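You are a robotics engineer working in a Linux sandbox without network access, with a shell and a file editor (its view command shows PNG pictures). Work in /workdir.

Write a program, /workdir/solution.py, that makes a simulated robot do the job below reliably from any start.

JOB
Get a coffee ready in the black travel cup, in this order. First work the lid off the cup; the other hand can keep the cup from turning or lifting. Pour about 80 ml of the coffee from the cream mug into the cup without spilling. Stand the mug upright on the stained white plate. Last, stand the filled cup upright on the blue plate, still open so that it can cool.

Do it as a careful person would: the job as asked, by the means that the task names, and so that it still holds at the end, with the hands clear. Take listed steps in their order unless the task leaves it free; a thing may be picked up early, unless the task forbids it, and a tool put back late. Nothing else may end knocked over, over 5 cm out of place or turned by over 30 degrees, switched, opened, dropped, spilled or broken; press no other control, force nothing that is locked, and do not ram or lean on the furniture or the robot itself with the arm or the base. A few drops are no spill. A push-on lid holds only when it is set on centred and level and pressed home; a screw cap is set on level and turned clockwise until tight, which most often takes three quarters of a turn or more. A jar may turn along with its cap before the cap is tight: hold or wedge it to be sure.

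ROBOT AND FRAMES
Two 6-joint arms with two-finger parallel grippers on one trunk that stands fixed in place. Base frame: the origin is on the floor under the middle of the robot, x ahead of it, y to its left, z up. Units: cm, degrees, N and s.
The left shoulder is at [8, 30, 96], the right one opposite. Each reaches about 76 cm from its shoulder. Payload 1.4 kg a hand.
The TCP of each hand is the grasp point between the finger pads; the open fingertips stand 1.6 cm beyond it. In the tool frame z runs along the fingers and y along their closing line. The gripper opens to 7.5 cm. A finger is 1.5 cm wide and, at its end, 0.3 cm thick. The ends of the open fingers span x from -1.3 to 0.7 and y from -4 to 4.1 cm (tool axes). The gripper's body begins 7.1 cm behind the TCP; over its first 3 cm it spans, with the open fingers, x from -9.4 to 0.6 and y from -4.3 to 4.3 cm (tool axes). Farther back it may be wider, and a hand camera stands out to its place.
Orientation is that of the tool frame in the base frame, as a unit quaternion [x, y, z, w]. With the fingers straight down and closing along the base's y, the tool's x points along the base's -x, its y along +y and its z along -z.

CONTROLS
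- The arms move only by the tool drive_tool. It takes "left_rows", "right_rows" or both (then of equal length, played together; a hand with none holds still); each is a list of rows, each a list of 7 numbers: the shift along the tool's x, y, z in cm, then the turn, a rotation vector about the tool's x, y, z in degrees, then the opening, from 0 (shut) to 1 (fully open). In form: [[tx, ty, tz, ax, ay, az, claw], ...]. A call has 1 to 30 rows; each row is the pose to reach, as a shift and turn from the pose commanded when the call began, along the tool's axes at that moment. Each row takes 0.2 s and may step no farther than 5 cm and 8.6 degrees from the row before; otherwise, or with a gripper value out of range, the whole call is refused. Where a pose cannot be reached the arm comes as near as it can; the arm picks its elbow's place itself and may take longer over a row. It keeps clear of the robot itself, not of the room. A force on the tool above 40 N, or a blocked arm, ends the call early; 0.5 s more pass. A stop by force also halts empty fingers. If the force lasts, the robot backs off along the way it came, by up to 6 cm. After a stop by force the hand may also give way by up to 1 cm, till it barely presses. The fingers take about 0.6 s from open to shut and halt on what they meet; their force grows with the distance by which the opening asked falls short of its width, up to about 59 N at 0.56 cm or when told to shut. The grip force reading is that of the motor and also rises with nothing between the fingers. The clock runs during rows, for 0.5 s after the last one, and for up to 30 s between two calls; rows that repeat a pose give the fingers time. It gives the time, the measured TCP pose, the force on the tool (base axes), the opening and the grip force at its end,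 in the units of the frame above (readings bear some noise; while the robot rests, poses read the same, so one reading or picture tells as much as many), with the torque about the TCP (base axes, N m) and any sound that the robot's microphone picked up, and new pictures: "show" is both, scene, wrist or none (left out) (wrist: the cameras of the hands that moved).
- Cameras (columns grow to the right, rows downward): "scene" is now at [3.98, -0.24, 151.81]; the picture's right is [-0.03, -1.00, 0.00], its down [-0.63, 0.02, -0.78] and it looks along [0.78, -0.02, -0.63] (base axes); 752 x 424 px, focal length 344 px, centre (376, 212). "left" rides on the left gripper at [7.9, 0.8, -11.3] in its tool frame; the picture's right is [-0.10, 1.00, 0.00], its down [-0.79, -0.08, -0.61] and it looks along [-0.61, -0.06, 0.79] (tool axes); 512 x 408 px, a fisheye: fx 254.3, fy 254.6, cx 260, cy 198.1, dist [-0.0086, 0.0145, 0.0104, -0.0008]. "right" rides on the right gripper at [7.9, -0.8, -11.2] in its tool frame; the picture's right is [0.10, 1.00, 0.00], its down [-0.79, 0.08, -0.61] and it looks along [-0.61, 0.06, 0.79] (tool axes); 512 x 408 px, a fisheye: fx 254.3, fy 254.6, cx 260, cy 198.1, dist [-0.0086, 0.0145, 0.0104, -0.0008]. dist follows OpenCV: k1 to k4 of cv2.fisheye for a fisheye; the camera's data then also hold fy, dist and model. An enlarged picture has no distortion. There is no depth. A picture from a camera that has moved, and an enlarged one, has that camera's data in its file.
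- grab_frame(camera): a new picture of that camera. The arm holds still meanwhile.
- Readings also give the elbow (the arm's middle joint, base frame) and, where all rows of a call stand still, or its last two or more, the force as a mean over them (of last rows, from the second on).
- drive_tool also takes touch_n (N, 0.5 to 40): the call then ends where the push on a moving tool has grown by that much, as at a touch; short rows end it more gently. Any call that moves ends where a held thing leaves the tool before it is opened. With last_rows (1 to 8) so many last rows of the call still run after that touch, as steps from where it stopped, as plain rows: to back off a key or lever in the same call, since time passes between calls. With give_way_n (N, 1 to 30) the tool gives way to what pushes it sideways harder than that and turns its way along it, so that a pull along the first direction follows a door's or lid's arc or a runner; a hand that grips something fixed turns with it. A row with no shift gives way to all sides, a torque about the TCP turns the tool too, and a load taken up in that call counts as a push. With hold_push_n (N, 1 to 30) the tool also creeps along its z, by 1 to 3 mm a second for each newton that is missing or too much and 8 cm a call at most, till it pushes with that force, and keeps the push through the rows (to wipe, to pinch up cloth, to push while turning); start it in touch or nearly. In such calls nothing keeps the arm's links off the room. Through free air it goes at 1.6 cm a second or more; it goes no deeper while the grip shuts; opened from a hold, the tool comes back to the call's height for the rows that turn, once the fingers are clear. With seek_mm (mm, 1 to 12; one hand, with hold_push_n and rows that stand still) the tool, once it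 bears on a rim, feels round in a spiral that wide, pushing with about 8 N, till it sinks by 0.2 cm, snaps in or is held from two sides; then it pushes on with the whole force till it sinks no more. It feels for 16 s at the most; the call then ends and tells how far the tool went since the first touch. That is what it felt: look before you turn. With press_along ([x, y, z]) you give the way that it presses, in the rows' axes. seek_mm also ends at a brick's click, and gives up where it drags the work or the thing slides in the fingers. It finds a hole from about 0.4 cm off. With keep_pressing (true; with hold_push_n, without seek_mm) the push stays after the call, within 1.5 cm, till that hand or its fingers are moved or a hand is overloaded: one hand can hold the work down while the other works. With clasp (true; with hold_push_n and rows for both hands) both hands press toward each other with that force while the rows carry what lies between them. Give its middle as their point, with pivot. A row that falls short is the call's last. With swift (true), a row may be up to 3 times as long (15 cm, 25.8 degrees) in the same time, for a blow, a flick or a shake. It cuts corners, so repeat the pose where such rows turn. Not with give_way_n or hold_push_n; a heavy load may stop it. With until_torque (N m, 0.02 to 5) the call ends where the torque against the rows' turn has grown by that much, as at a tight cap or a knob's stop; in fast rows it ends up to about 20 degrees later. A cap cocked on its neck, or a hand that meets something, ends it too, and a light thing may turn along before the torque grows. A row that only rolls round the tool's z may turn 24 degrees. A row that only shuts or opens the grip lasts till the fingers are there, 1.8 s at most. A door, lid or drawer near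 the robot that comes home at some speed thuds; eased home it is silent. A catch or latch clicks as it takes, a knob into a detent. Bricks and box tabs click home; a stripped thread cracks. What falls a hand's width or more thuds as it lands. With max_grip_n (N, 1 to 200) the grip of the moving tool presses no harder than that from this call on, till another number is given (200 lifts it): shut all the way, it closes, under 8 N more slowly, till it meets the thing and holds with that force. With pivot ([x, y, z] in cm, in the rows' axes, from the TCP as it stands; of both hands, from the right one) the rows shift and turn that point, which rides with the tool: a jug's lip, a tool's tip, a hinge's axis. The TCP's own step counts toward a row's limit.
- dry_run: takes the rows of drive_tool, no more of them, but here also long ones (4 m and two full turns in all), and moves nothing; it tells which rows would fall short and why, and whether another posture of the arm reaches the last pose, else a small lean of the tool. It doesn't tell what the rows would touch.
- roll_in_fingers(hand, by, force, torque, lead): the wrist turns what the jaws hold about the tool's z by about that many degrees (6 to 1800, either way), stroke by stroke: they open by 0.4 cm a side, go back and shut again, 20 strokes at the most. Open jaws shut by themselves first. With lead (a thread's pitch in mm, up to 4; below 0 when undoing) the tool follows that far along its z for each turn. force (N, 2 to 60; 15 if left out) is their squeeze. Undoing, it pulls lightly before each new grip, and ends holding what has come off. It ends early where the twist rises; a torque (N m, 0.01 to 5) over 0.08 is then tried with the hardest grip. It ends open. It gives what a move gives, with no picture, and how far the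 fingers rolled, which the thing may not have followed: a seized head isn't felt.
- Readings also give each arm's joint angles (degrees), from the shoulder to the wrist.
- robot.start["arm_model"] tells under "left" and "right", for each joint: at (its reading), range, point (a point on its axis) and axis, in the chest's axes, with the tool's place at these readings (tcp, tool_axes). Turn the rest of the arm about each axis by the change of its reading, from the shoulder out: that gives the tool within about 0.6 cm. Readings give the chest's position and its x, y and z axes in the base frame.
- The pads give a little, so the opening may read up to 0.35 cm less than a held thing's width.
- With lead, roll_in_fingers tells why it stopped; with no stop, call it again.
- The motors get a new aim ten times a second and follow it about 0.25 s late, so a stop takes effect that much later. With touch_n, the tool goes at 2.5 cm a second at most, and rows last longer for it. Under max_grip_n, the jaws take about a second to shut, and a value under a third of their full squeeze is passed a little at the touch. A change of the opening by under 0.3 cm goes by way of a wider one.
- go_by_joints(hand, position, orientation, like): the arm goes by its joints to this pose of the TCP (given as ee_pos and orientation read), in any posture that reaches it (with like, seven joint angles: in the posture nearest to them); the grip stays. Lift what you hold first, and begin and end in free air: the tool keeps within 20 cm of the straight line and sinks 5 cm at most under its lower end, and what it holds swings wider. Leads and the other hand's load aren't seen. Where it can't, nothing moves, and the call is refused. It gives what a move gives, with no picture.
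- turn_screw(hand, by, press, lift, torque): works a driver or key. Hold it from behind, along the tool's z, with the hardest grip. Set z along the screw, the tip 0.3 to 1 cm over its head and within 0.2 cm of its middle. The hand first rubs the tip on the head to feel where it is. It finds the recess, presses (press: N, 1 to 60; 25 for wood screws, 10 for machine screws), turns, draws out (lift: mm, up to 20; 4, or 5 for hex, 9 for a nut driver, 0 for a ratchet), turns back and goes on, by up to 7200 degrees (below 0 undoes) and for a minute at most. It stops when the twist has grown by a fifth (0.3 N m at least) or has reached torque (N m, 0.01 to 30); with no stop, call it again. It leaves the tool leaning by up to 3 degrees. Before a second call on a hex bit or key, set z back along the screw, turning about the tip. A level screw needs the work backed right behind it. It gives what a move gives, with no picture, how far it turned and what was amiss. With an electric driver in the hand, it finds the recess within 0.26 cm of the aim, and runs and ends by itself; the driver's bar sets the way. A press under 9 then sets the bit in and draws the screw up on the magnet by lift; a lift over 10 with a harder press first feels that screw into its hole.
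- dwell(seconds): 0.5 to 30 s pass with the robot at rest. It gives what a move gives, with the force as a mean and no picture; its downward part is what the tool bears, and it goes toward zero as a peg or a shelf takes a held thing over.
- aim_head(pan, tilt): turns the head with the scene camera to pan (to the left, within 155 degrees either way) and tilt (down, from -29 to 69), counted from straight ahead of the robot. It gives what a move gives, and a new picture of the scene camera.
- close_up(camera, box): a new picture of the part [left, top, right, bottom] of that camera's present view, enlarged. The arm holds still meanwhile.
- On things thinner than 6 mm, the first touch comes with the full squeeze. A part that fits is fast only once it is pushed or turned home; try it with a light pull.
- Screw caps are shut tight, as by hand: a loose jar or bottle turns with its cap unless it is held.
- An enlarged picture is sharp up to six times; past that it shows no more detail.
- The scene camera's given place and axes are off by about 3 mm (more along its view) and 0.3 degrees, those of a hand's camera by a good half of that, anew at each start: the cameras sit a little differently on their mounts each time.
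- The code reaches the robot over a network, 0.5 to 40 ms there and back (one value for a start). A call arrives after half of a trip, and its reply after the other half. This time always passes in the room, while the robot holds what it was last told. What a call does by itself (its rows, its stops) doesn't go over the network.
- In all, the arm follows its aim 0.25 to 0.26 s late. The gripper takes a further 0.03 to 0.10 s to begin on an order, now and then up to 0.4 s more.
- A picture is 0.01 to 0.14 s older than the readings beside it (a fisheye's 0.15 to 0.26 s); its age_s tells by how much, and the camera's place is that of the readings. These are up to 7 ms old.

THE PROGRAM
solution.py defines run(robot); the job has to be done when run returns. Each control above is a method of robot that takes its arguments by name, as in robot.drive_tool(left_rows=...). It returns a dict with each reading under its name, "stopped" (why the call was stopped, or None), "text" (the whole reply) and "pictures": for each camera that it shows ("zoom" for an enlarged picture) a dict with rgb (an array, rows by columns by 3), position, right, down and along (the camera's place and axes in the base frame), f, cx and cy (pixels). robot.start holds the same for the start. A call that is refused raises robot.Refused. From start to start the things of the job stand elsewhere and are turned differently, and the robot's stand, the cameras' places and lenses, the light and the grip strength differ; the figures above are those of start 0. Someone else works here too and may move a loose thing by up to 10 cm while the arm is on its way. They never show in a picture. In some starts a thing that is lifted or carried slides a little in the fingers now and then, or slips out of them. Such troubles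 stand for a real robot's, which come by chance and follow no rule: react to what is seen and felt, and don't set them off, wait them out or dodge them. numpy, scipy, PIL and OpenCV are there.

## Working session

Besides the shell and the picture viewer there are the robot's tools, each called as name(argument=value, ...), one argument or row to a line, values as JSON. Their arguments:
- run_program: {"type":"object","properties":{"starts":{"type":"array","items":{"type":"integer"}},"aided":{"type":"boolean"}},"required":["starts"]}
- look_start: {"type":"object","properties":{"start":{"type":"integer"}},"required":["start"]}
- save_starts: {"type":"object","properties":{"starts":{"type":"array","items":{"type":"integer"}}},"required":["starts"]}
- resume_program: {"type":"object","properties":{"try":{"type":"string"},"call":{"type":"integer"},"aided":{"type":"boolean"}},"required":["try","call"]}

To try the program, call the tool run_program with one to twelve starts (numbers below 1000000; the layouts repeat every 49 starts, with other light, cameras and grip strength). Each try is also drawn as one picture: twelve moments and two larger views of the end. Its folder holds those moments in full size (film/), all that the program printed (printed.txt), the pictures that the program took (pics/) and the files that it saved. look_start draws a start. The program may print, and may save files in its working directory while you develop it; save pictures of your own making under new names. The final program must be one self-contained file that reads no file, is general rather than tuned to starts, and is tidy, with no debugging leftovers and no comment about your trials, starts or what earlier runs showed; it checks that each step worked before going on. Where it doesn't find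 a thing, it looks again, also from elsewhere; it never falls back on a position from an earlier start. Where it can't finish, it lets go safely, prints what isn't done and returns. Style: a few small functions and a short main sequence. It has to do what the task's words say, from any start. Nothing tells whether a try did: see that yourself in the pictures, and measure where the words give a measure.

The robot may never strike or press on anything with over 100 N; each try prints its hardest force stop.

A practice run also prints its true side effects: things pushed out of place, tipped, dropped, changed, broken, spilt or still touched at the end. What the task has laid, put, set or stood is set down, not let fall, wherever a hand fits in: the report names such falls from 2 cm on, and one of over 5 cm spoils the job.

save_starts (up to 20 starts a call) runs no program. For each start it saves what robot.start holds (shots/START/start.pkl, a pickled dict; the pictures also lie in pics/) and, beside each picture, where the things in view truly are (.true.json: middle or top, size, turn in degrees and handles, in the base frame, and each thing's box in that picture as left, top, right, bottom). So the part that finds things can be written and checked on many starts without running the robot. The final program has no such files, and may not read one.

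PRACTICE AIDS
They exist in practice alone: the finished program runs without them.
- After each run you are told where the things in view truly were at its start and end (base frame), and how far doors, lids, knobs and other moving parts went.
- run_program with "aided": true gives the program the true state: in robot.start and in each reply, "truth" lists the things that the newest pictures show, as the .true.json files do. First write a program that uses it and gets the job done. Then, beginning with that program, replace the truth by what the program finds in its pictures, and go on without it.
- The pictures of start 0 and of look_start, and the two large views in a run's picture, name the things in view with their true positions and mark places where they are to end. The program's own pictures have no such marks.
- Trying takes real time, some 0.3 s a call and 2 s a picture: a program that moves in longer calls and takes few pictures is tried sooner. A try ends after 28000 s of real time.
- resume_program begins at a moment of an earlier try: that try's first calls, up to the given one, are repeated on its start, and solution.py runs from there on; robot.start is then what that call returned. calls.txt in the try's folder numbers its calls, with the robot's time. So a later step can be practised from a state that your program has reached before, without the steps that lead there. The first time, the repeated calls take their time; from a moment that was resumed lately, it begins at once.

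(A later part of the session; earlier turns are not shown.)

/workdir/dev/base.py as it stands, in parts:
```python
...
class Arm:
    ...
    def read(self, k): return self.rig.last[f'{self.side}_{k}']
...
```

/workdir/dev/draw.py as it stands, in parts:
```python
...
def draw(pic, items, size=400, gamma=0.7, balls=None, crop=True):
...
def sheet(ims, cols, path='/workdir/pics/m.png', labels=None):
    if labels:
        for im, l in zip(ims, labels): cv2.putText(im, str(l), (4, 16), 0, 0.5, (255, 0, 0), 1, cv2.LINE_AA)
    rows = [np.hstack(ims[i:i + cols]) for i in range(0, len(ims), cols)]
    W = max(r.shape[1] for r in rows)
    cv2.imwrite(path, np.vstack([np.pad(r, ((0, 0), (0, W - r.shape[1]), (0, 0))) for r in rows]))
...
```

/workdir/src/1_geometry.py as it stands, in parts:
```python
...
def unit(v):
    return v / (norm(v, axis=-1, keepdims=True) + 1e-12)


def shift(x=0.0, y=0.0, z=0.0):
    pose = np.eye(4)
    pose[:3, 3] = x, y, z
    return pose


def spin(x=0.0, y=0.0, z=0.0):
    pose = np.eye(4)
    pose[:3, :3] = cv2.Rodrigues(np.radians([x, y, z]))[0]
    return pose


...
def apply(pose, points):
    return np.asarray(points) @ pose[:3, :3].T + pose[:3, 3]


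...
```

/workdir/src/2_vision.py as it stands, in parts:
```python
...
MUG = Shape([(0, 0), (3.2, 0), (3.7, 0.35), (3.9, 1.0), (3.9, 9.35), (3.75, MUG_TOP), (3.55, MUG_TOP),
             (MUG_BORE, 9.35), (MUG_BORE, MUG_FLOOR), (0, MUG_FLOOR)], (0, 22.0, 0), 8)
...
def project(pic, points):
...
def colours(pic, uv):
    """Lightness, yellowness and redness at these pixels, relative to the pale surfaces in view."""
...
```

View /workdir/pics/m.png

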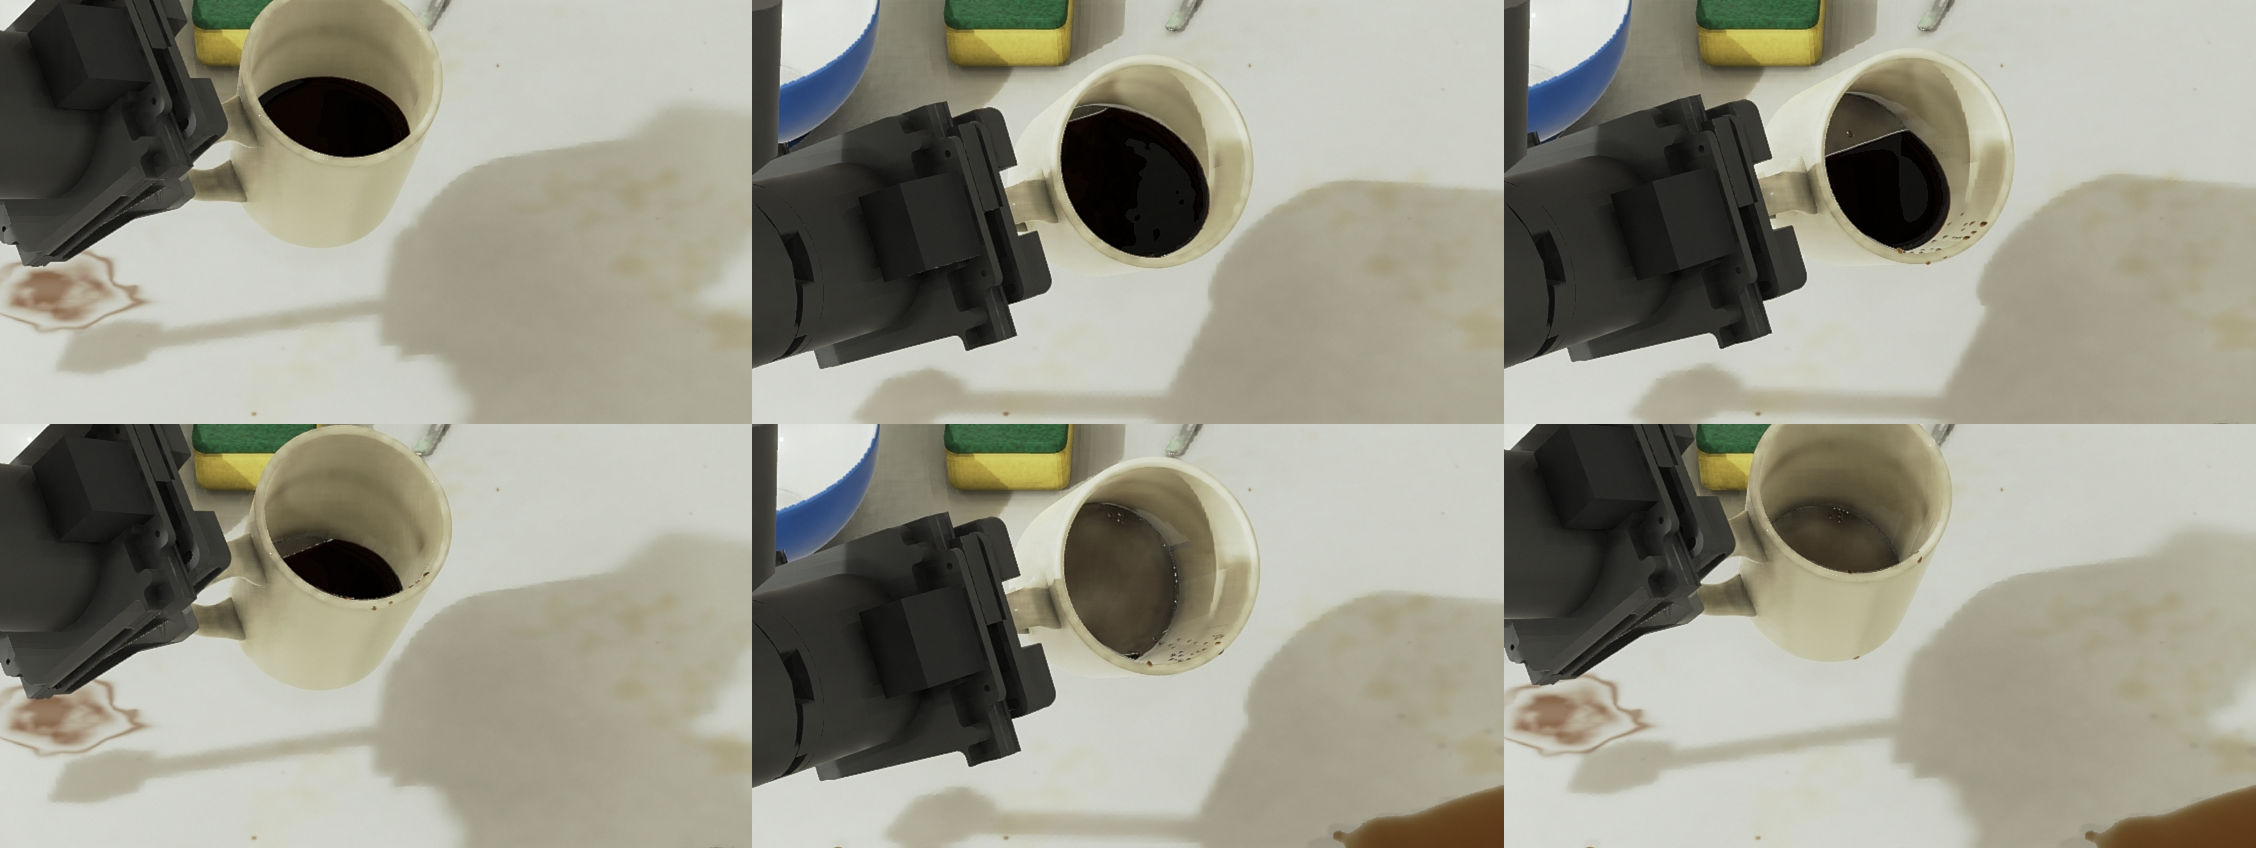

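```bash
cd /workdir; cat > dev/a6.py <<'E'
for f in ('src/1_geometry.py','src/2_vision.py','dev/draw.py'): exec(open('/workdir/'+f).read())
from scipy.optimize import least_squares
from scipy.sparse import lil_matrix
def rays(pic,uv): return unit(pic['along']+np.outer((uv[:,0]-pic['cx'])/pic['f'],pic['right'])+np.outer((uv[:,1]-pic['cy'])/pic['f'],pic['down']))
def dark_rim(pic,P):
    g=cv2.GaussianBlur(np.float32(pic['rgb'][...,1]),(0,0),0.8)
    c0=project(pic,apply(P,[0,0,9.5])); rr=3.3*pic['f']/norm(P[:3,3]-pic['position'])
    yy,xx=np.mgrid[:g.shape[0],:g.shape[1]]; ins=np.hypot(xx-c0[0],yy-c0[1])<rr
    thr=0.45*np.percentile(g[ins],80)
    cs,_=cv2.findContours(cv2.morphologyEx(np.uint8(g<thr),cv2.MORPH_CLOSE,np.ones((3,3))),cv2.RETR_LIST,cv2.CHAIN_APPROX_NONE)
    c=min([c for c in cs if len(c)>150],key=lambda c:norm(c.mean((0,1))-c0))[::4,0]+0.5
    return c
def dres(pic,d,P,lv,sh):
    bt,bf,fl,bm=sh
    e=apply(inv(P),pic['position']); v=d@P[:3,:3]
    m=e+v*((9.4-e[2])/v[:,2:]); rm=norm(m[:,:2],axis=1)-bm
    w=apply(inv(P),pic['position']+d*((lv-pic['position'][2])/d[:,2:])); rw=norm(w[:,:2],axis=1)-(bf+(bt-bf)*w[:,2]/9.5)
    f=e+v*((fl-e[2])/v[:,2:]); rf=norm(f[:,:2],axis=1)-bf
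    return np.maximum(rm,np.minimum(np.maximum(rw,fl-w[:,2]),rf)),w,rm
if __name__=='__main__':
    D=[]
    for run,t,V in [(9,'t40',120),(9,'t46b',120),(9,'t50b',120),(9,'t53b',120),(9,'t56b',120),(9,'t65b',0),(9,'t71b',0),(10,'b30',120),(10,'b50',120),(10,'e50',0),(10,'e30',0),(12,'b30',120),(12,'b50',120),(12,'e50',61),(12,'e30',61)]:
        pic=pickle.load(open(f'runs/{run:03d}_start5/{t}.pkl','rb'))
        tr=[x for x in pic['state']['truth'] if x['name']=='mug'][0]
        T=shift(*tr['centre'])@spin(z=tr['yaw'])@spin(x=-tr['tilt'])@shift(-1.8,0,-4.75)
        D.append((t,V,pic,tr,T,dark_rim(pic,T)))
    ims=[]
    for t,V,pic,tr,T,c in D:
        ims.append(draw(pic,[pic['position']+60*rays(pic,c),(MUG,T)],380,1))
    sheet(ims,5,labels=[d[0] for d in D])
    pickle.dump(D,open('/tmp/D.pkl','wb'))
E
python dev/a6.py
```

```text
(no output)
```

View /workdir/pics/m.png

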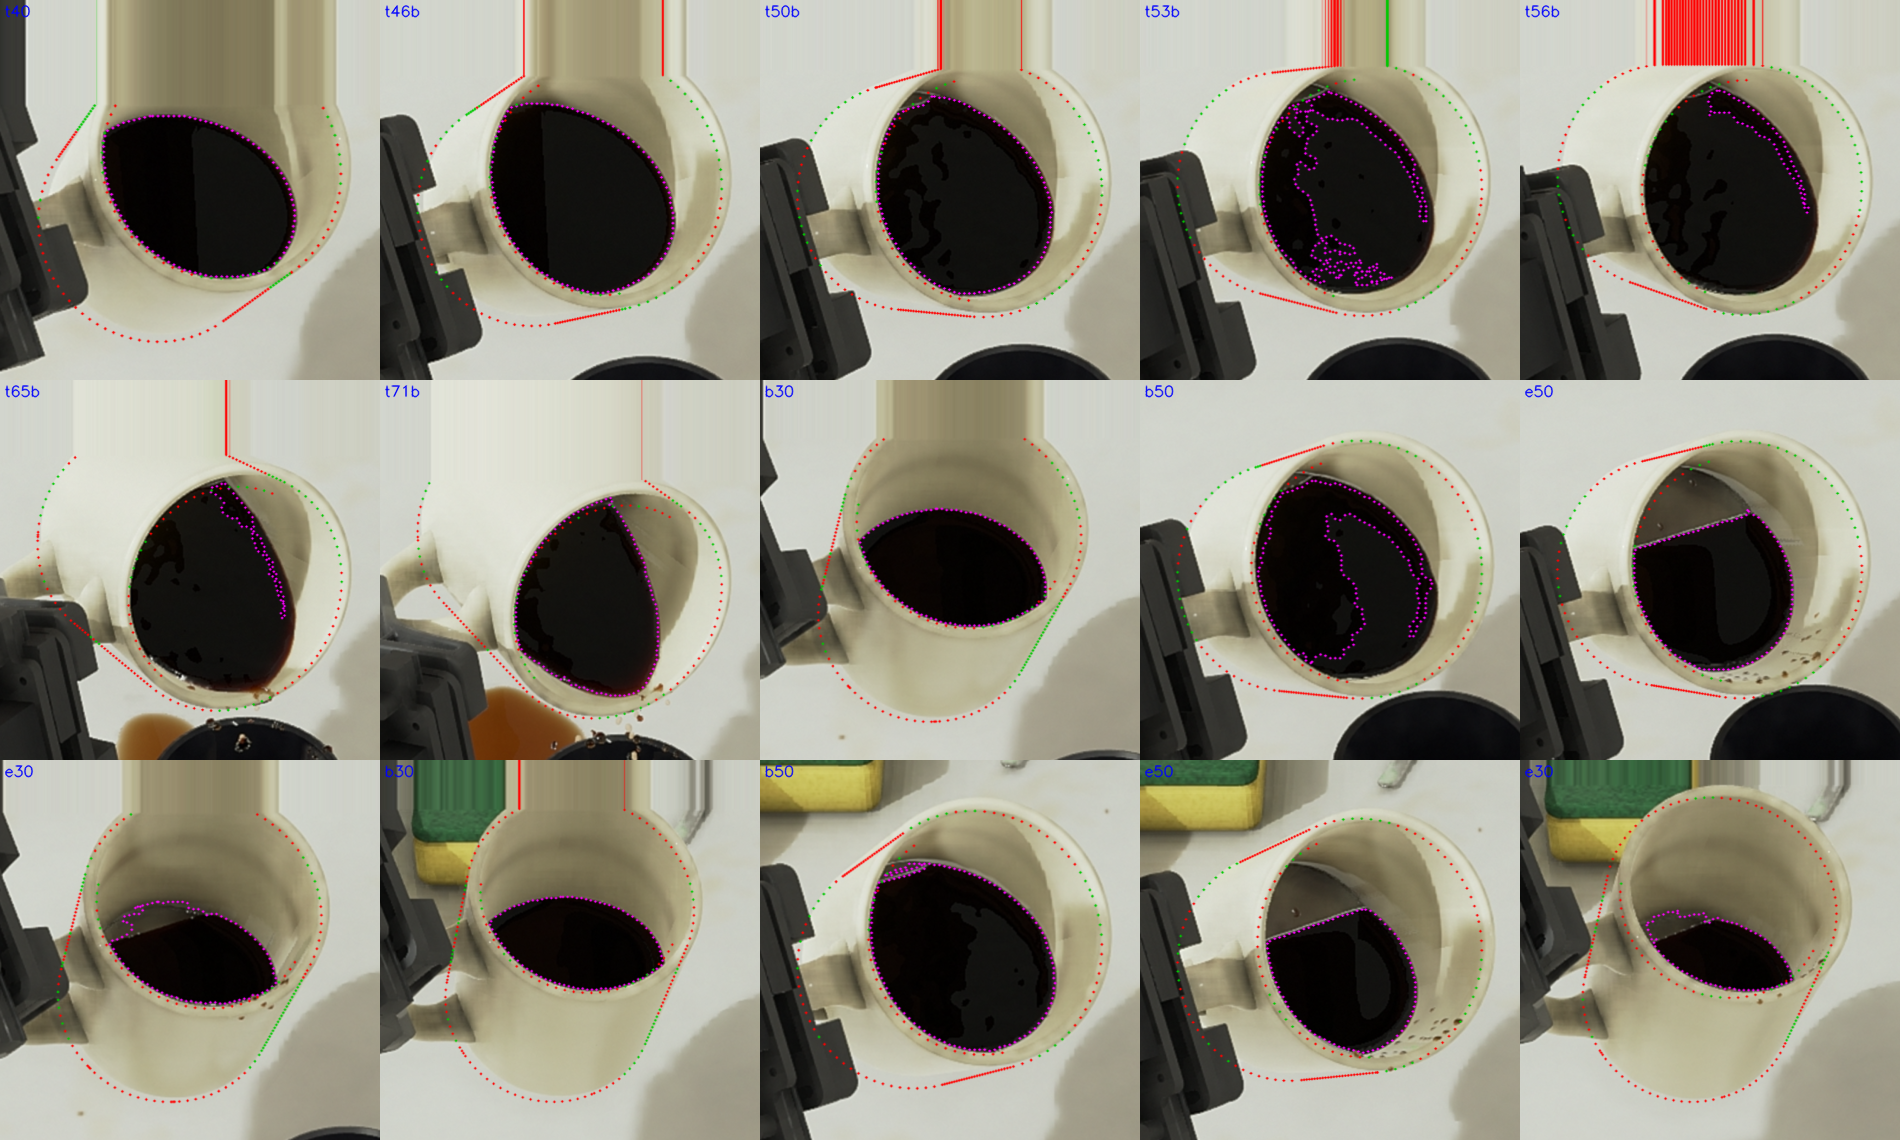

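```bash
cd /workdir; cat > dev/a7.py <<'E'
for f in ('src/1_geometry.py','src/2_vision.py','dev/draw.py'): exec(open('/workdir/'+f).read())
from scipy.optimize import least_squares
def rays(pic,uv): return unit(pic['along']+np.outer((uv[:,0]-pic['cx'])/pic['f'],pic['right'])+np.outer((uv[:,1]-pic['cy'])/pic['f'],pic['down']))
def dark_rim(pic,P):
    colours(pic,np.zeros((1,2)))
    c0=project(pic,apply(P,[0,0,9.5]))
    cs,_=cv2.findContours(cv2.morphologyEx(np.uint8(pic['colours'][...,0]<-1.2),cv2.MORPH_OPEN,np.ones((5,5))),cv2.RETR_EXTERNAL,cv2.CHAIN_APPROX_NONE)
    c=min([c for c in cs if len(c)>150],key=lambda c:norm(c.mean((0,1))-c0))[::5,0]+0.5
    return c
def dres(pic,d,P,lv,sh):
    bt,bf,fl,bm=sh[:4]
    e=apply(inv(P),pic['position']); v=d@P[:3,:3]
    m=e+v*((9.4-e[2])/v[:,2:]); rm=norm(m[:,:2],axis=1)-bm
    w=apply(inv(P),pic['position']+d*((lv-pic['position'][2])/d[:,2:])); rw=norm(w[:,:2],axis=1)-(bf+(bt-bf)*w[:,2]/9.5)
    return np.stack([rm,rw,fl-w[:,2]]),w
def vol(P,lv,sh):
    bt,bf,fl=sh[:3]
    z=np.arange(fl,9.5,0.02)+0.01; r=bf+(bt-bf)*z/9.5
    u=np.clip((lv-P[2,3]-z*P[2,2])/(r*np.sqrt(1-P[2,2]**2)+1e-6),-1,1)
    return (r*r*(np.arccos(-u)+u*np.sqrt(1-u*u))).sum()*0.02
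if __name__=='__main__':
  D=pickle.load(open('/tmp/D.pkl','rb'))
  D=[(t,V,pic,tr,T,rays(pic,dark_rim(pic,T))) for t,V,pic,tr,T,c in D]
  def pose(T,x): return shift(*x[:3])@T@shift(0,0,4.75)@spin(x[3],x[4])@shift(0,0,-4.75)
  def res(x):
    out=[x[4:7]/0.5,[x[7]/3]]
    for (t,V,pic,tr,T,d),y in zip(D,x[8:].reshape(-1,6)):
        P=pose(T,y); r=dres(pic,d,P,P[2,3]+y[5],x)[0].max(0)
        out+=[np.arcsinh(r/0.04)*0.4,(y[:3]-x[4:7])/0.1,[y[3]/0.35,(y[4]-x[7])/1.5]]
    return np.concatenate(out)
  x0=np.r_[3.5,3.3,0.4,3.55,0,0,0,0,np.concatenate([[0,0,0,0,0,min(np.arange(-3,4,0.1),key=lambda l:abs(vol(d[4],d[4][2,3]+l,(3.5,3.3,0.4))-(d[1] or 65)))] for d in D])]
  x=least_squares(res,x0,diff_step=None,max_nfev=40).x
  print(x[:8]); ims=[]
  for (t,V,pic,tr,T,d),y in zip(D,x[8:].reshape(-1,6)):
    P=pose(T,y); r=dres(pic,d,P,P[2,3]+y[5],x)[0].max(0)
    f=lambda y:np.r_[np.arcsinh(dres(pic,d,pose(T,y),pose(T,y)[2,3]+y[5],x)[0].max(0)/0.04)*0.4,y[:3]/1.5,(y[3:5]-[3,-3])/5]
    y2=least_squares(f,[1,-1,0.5,3,-3,1.5]).x; P2=pose(T,y2)
    print(t,V,tr['tilt'],y,'rms',r.std().round(3),'V',vol(P,P[2,3]+y[5],x).round(1),'| alone',y2-y,vol(P2,P2[2,3]+y2[5],x).round(1))
    ims.append(draw(pic,[pic['position']+60*d,(MUG,P)],380,1))
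  sheet(ims,5,labels=[d[0] for d in D])
E
time python dev/a7.py
```

```text
[ 3.39  3.43  0.68  3.52 -0.06 -0.24  0.34  0.44]
t40 120 37 [-0.08 -0.24  0.31 -0.03  0.97  3.16] rms 0.012 V 120.0 | alone [ 0.17  0.04 -0.2   0.1  -0.38  0.16] 126.9
t46b 120 43 [-0.07 -0.21  0.33 -0.12  0.71  2.87] rms 0.014 V 119.0 | alone [ 0.13  0.07 -0.14 -0.16 -0.58  0.15] 126.9
t50b 120 48 [-0.05 -0.24  0.36  0.02  0.94  2.5 ] rms 0.03 V 112.1 | alone [-0.28 -0.    0.27  0.07 -0.2  -0.03] 110.4
t53b 120 51 [-0.07 -0.21  0.33  0.05  0.73  2.35] rms 0.027 V 112.8 | alone [-0.09 -0.01  0.08  0.19 -0.05  0.01] 112.6
t56b 120 53 [-0.11 -0.29  0.29 -0.1   0.94  2.24] rms 0.023 V 113.6 | alone [ 0.02 -0.   -0.03 -0.    0.07  0.  ] 113.7
t65b 0 63 [-0.09 -0.2   0.31 -0.03  0.23  1.13] rms 0.025 V 90.4 | alone [ 0.16  0.   -0.18  0.19  0.07  0.04] 91.8
t71b 0 70 [-0.05 -0.18  0.34 -0.15  0.21 -0.16] rms 0.031 V 53.9 | alone [-0.09  0.01  0.17 -0.86  0.1  -0.12] 51.7
b30 120 28 [-0.06 -0.21  0.33 -0.01  1.03  3.53] rms 0.012 V 121.6 | alone [ 0.36  0.12 -0.56  1.2  -1.25  0.55] 142.5
b50 120 47 [-0.1  -0.31  0.3   0.09  0.58  2.56] rms 0.027 V 112.4 | alone [ 0.15 -0.02 -0.19  0.52  0.37  0.04] 113.3
e50 0 48 [-0.03 -0.2   0.36 -0.02  0.73  1.13] rms 0.036 V 50.9 | alone [ 0.11  0.   -0.1  -0.05  0.06  0.  ] 51.1
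e30 0 28 [-0.01 -0.21  0.39 -0.01  1.01  1.78] rms 0.048 V 49.4 | alone [-0.01  0.01  0.03 -0.17 -0.05 -0.01] 49.1
b30 120 28 [-0.07 -0.24  0.33 -0.    0.72  3.62] rms 0.013 V 125.2 | alone [ 0.31  0.12 -0.48  1.52 -1.34  0.53] 144.7
b50 120 46 [-0.03 -0.27  0.37 -0.14  1.08  2.61] rms 0.03 V 113.0 | alone [ 0.06  0.01 -0.04 -0.3  -0.05 -0.02] 112.8
e50 61 49 [-0.08 -0.28  0.31  0.02 -0.99  1.17] rms 0.019 V 54.1 | alone [ 0.32  0.01 -0.31  0.31  0.06  0.05] 55.3
e30 61 29 [-0.02 -0.29  0.38 -0.07 -2.14  1.85] rms 0.027 V 53.1 | alone [ 0.18  0.03 -0.12 -0.44 -0.4  -0.02] 52.8
real	0m10.347s
user	0m7.673s
sys	0m0.335s
```

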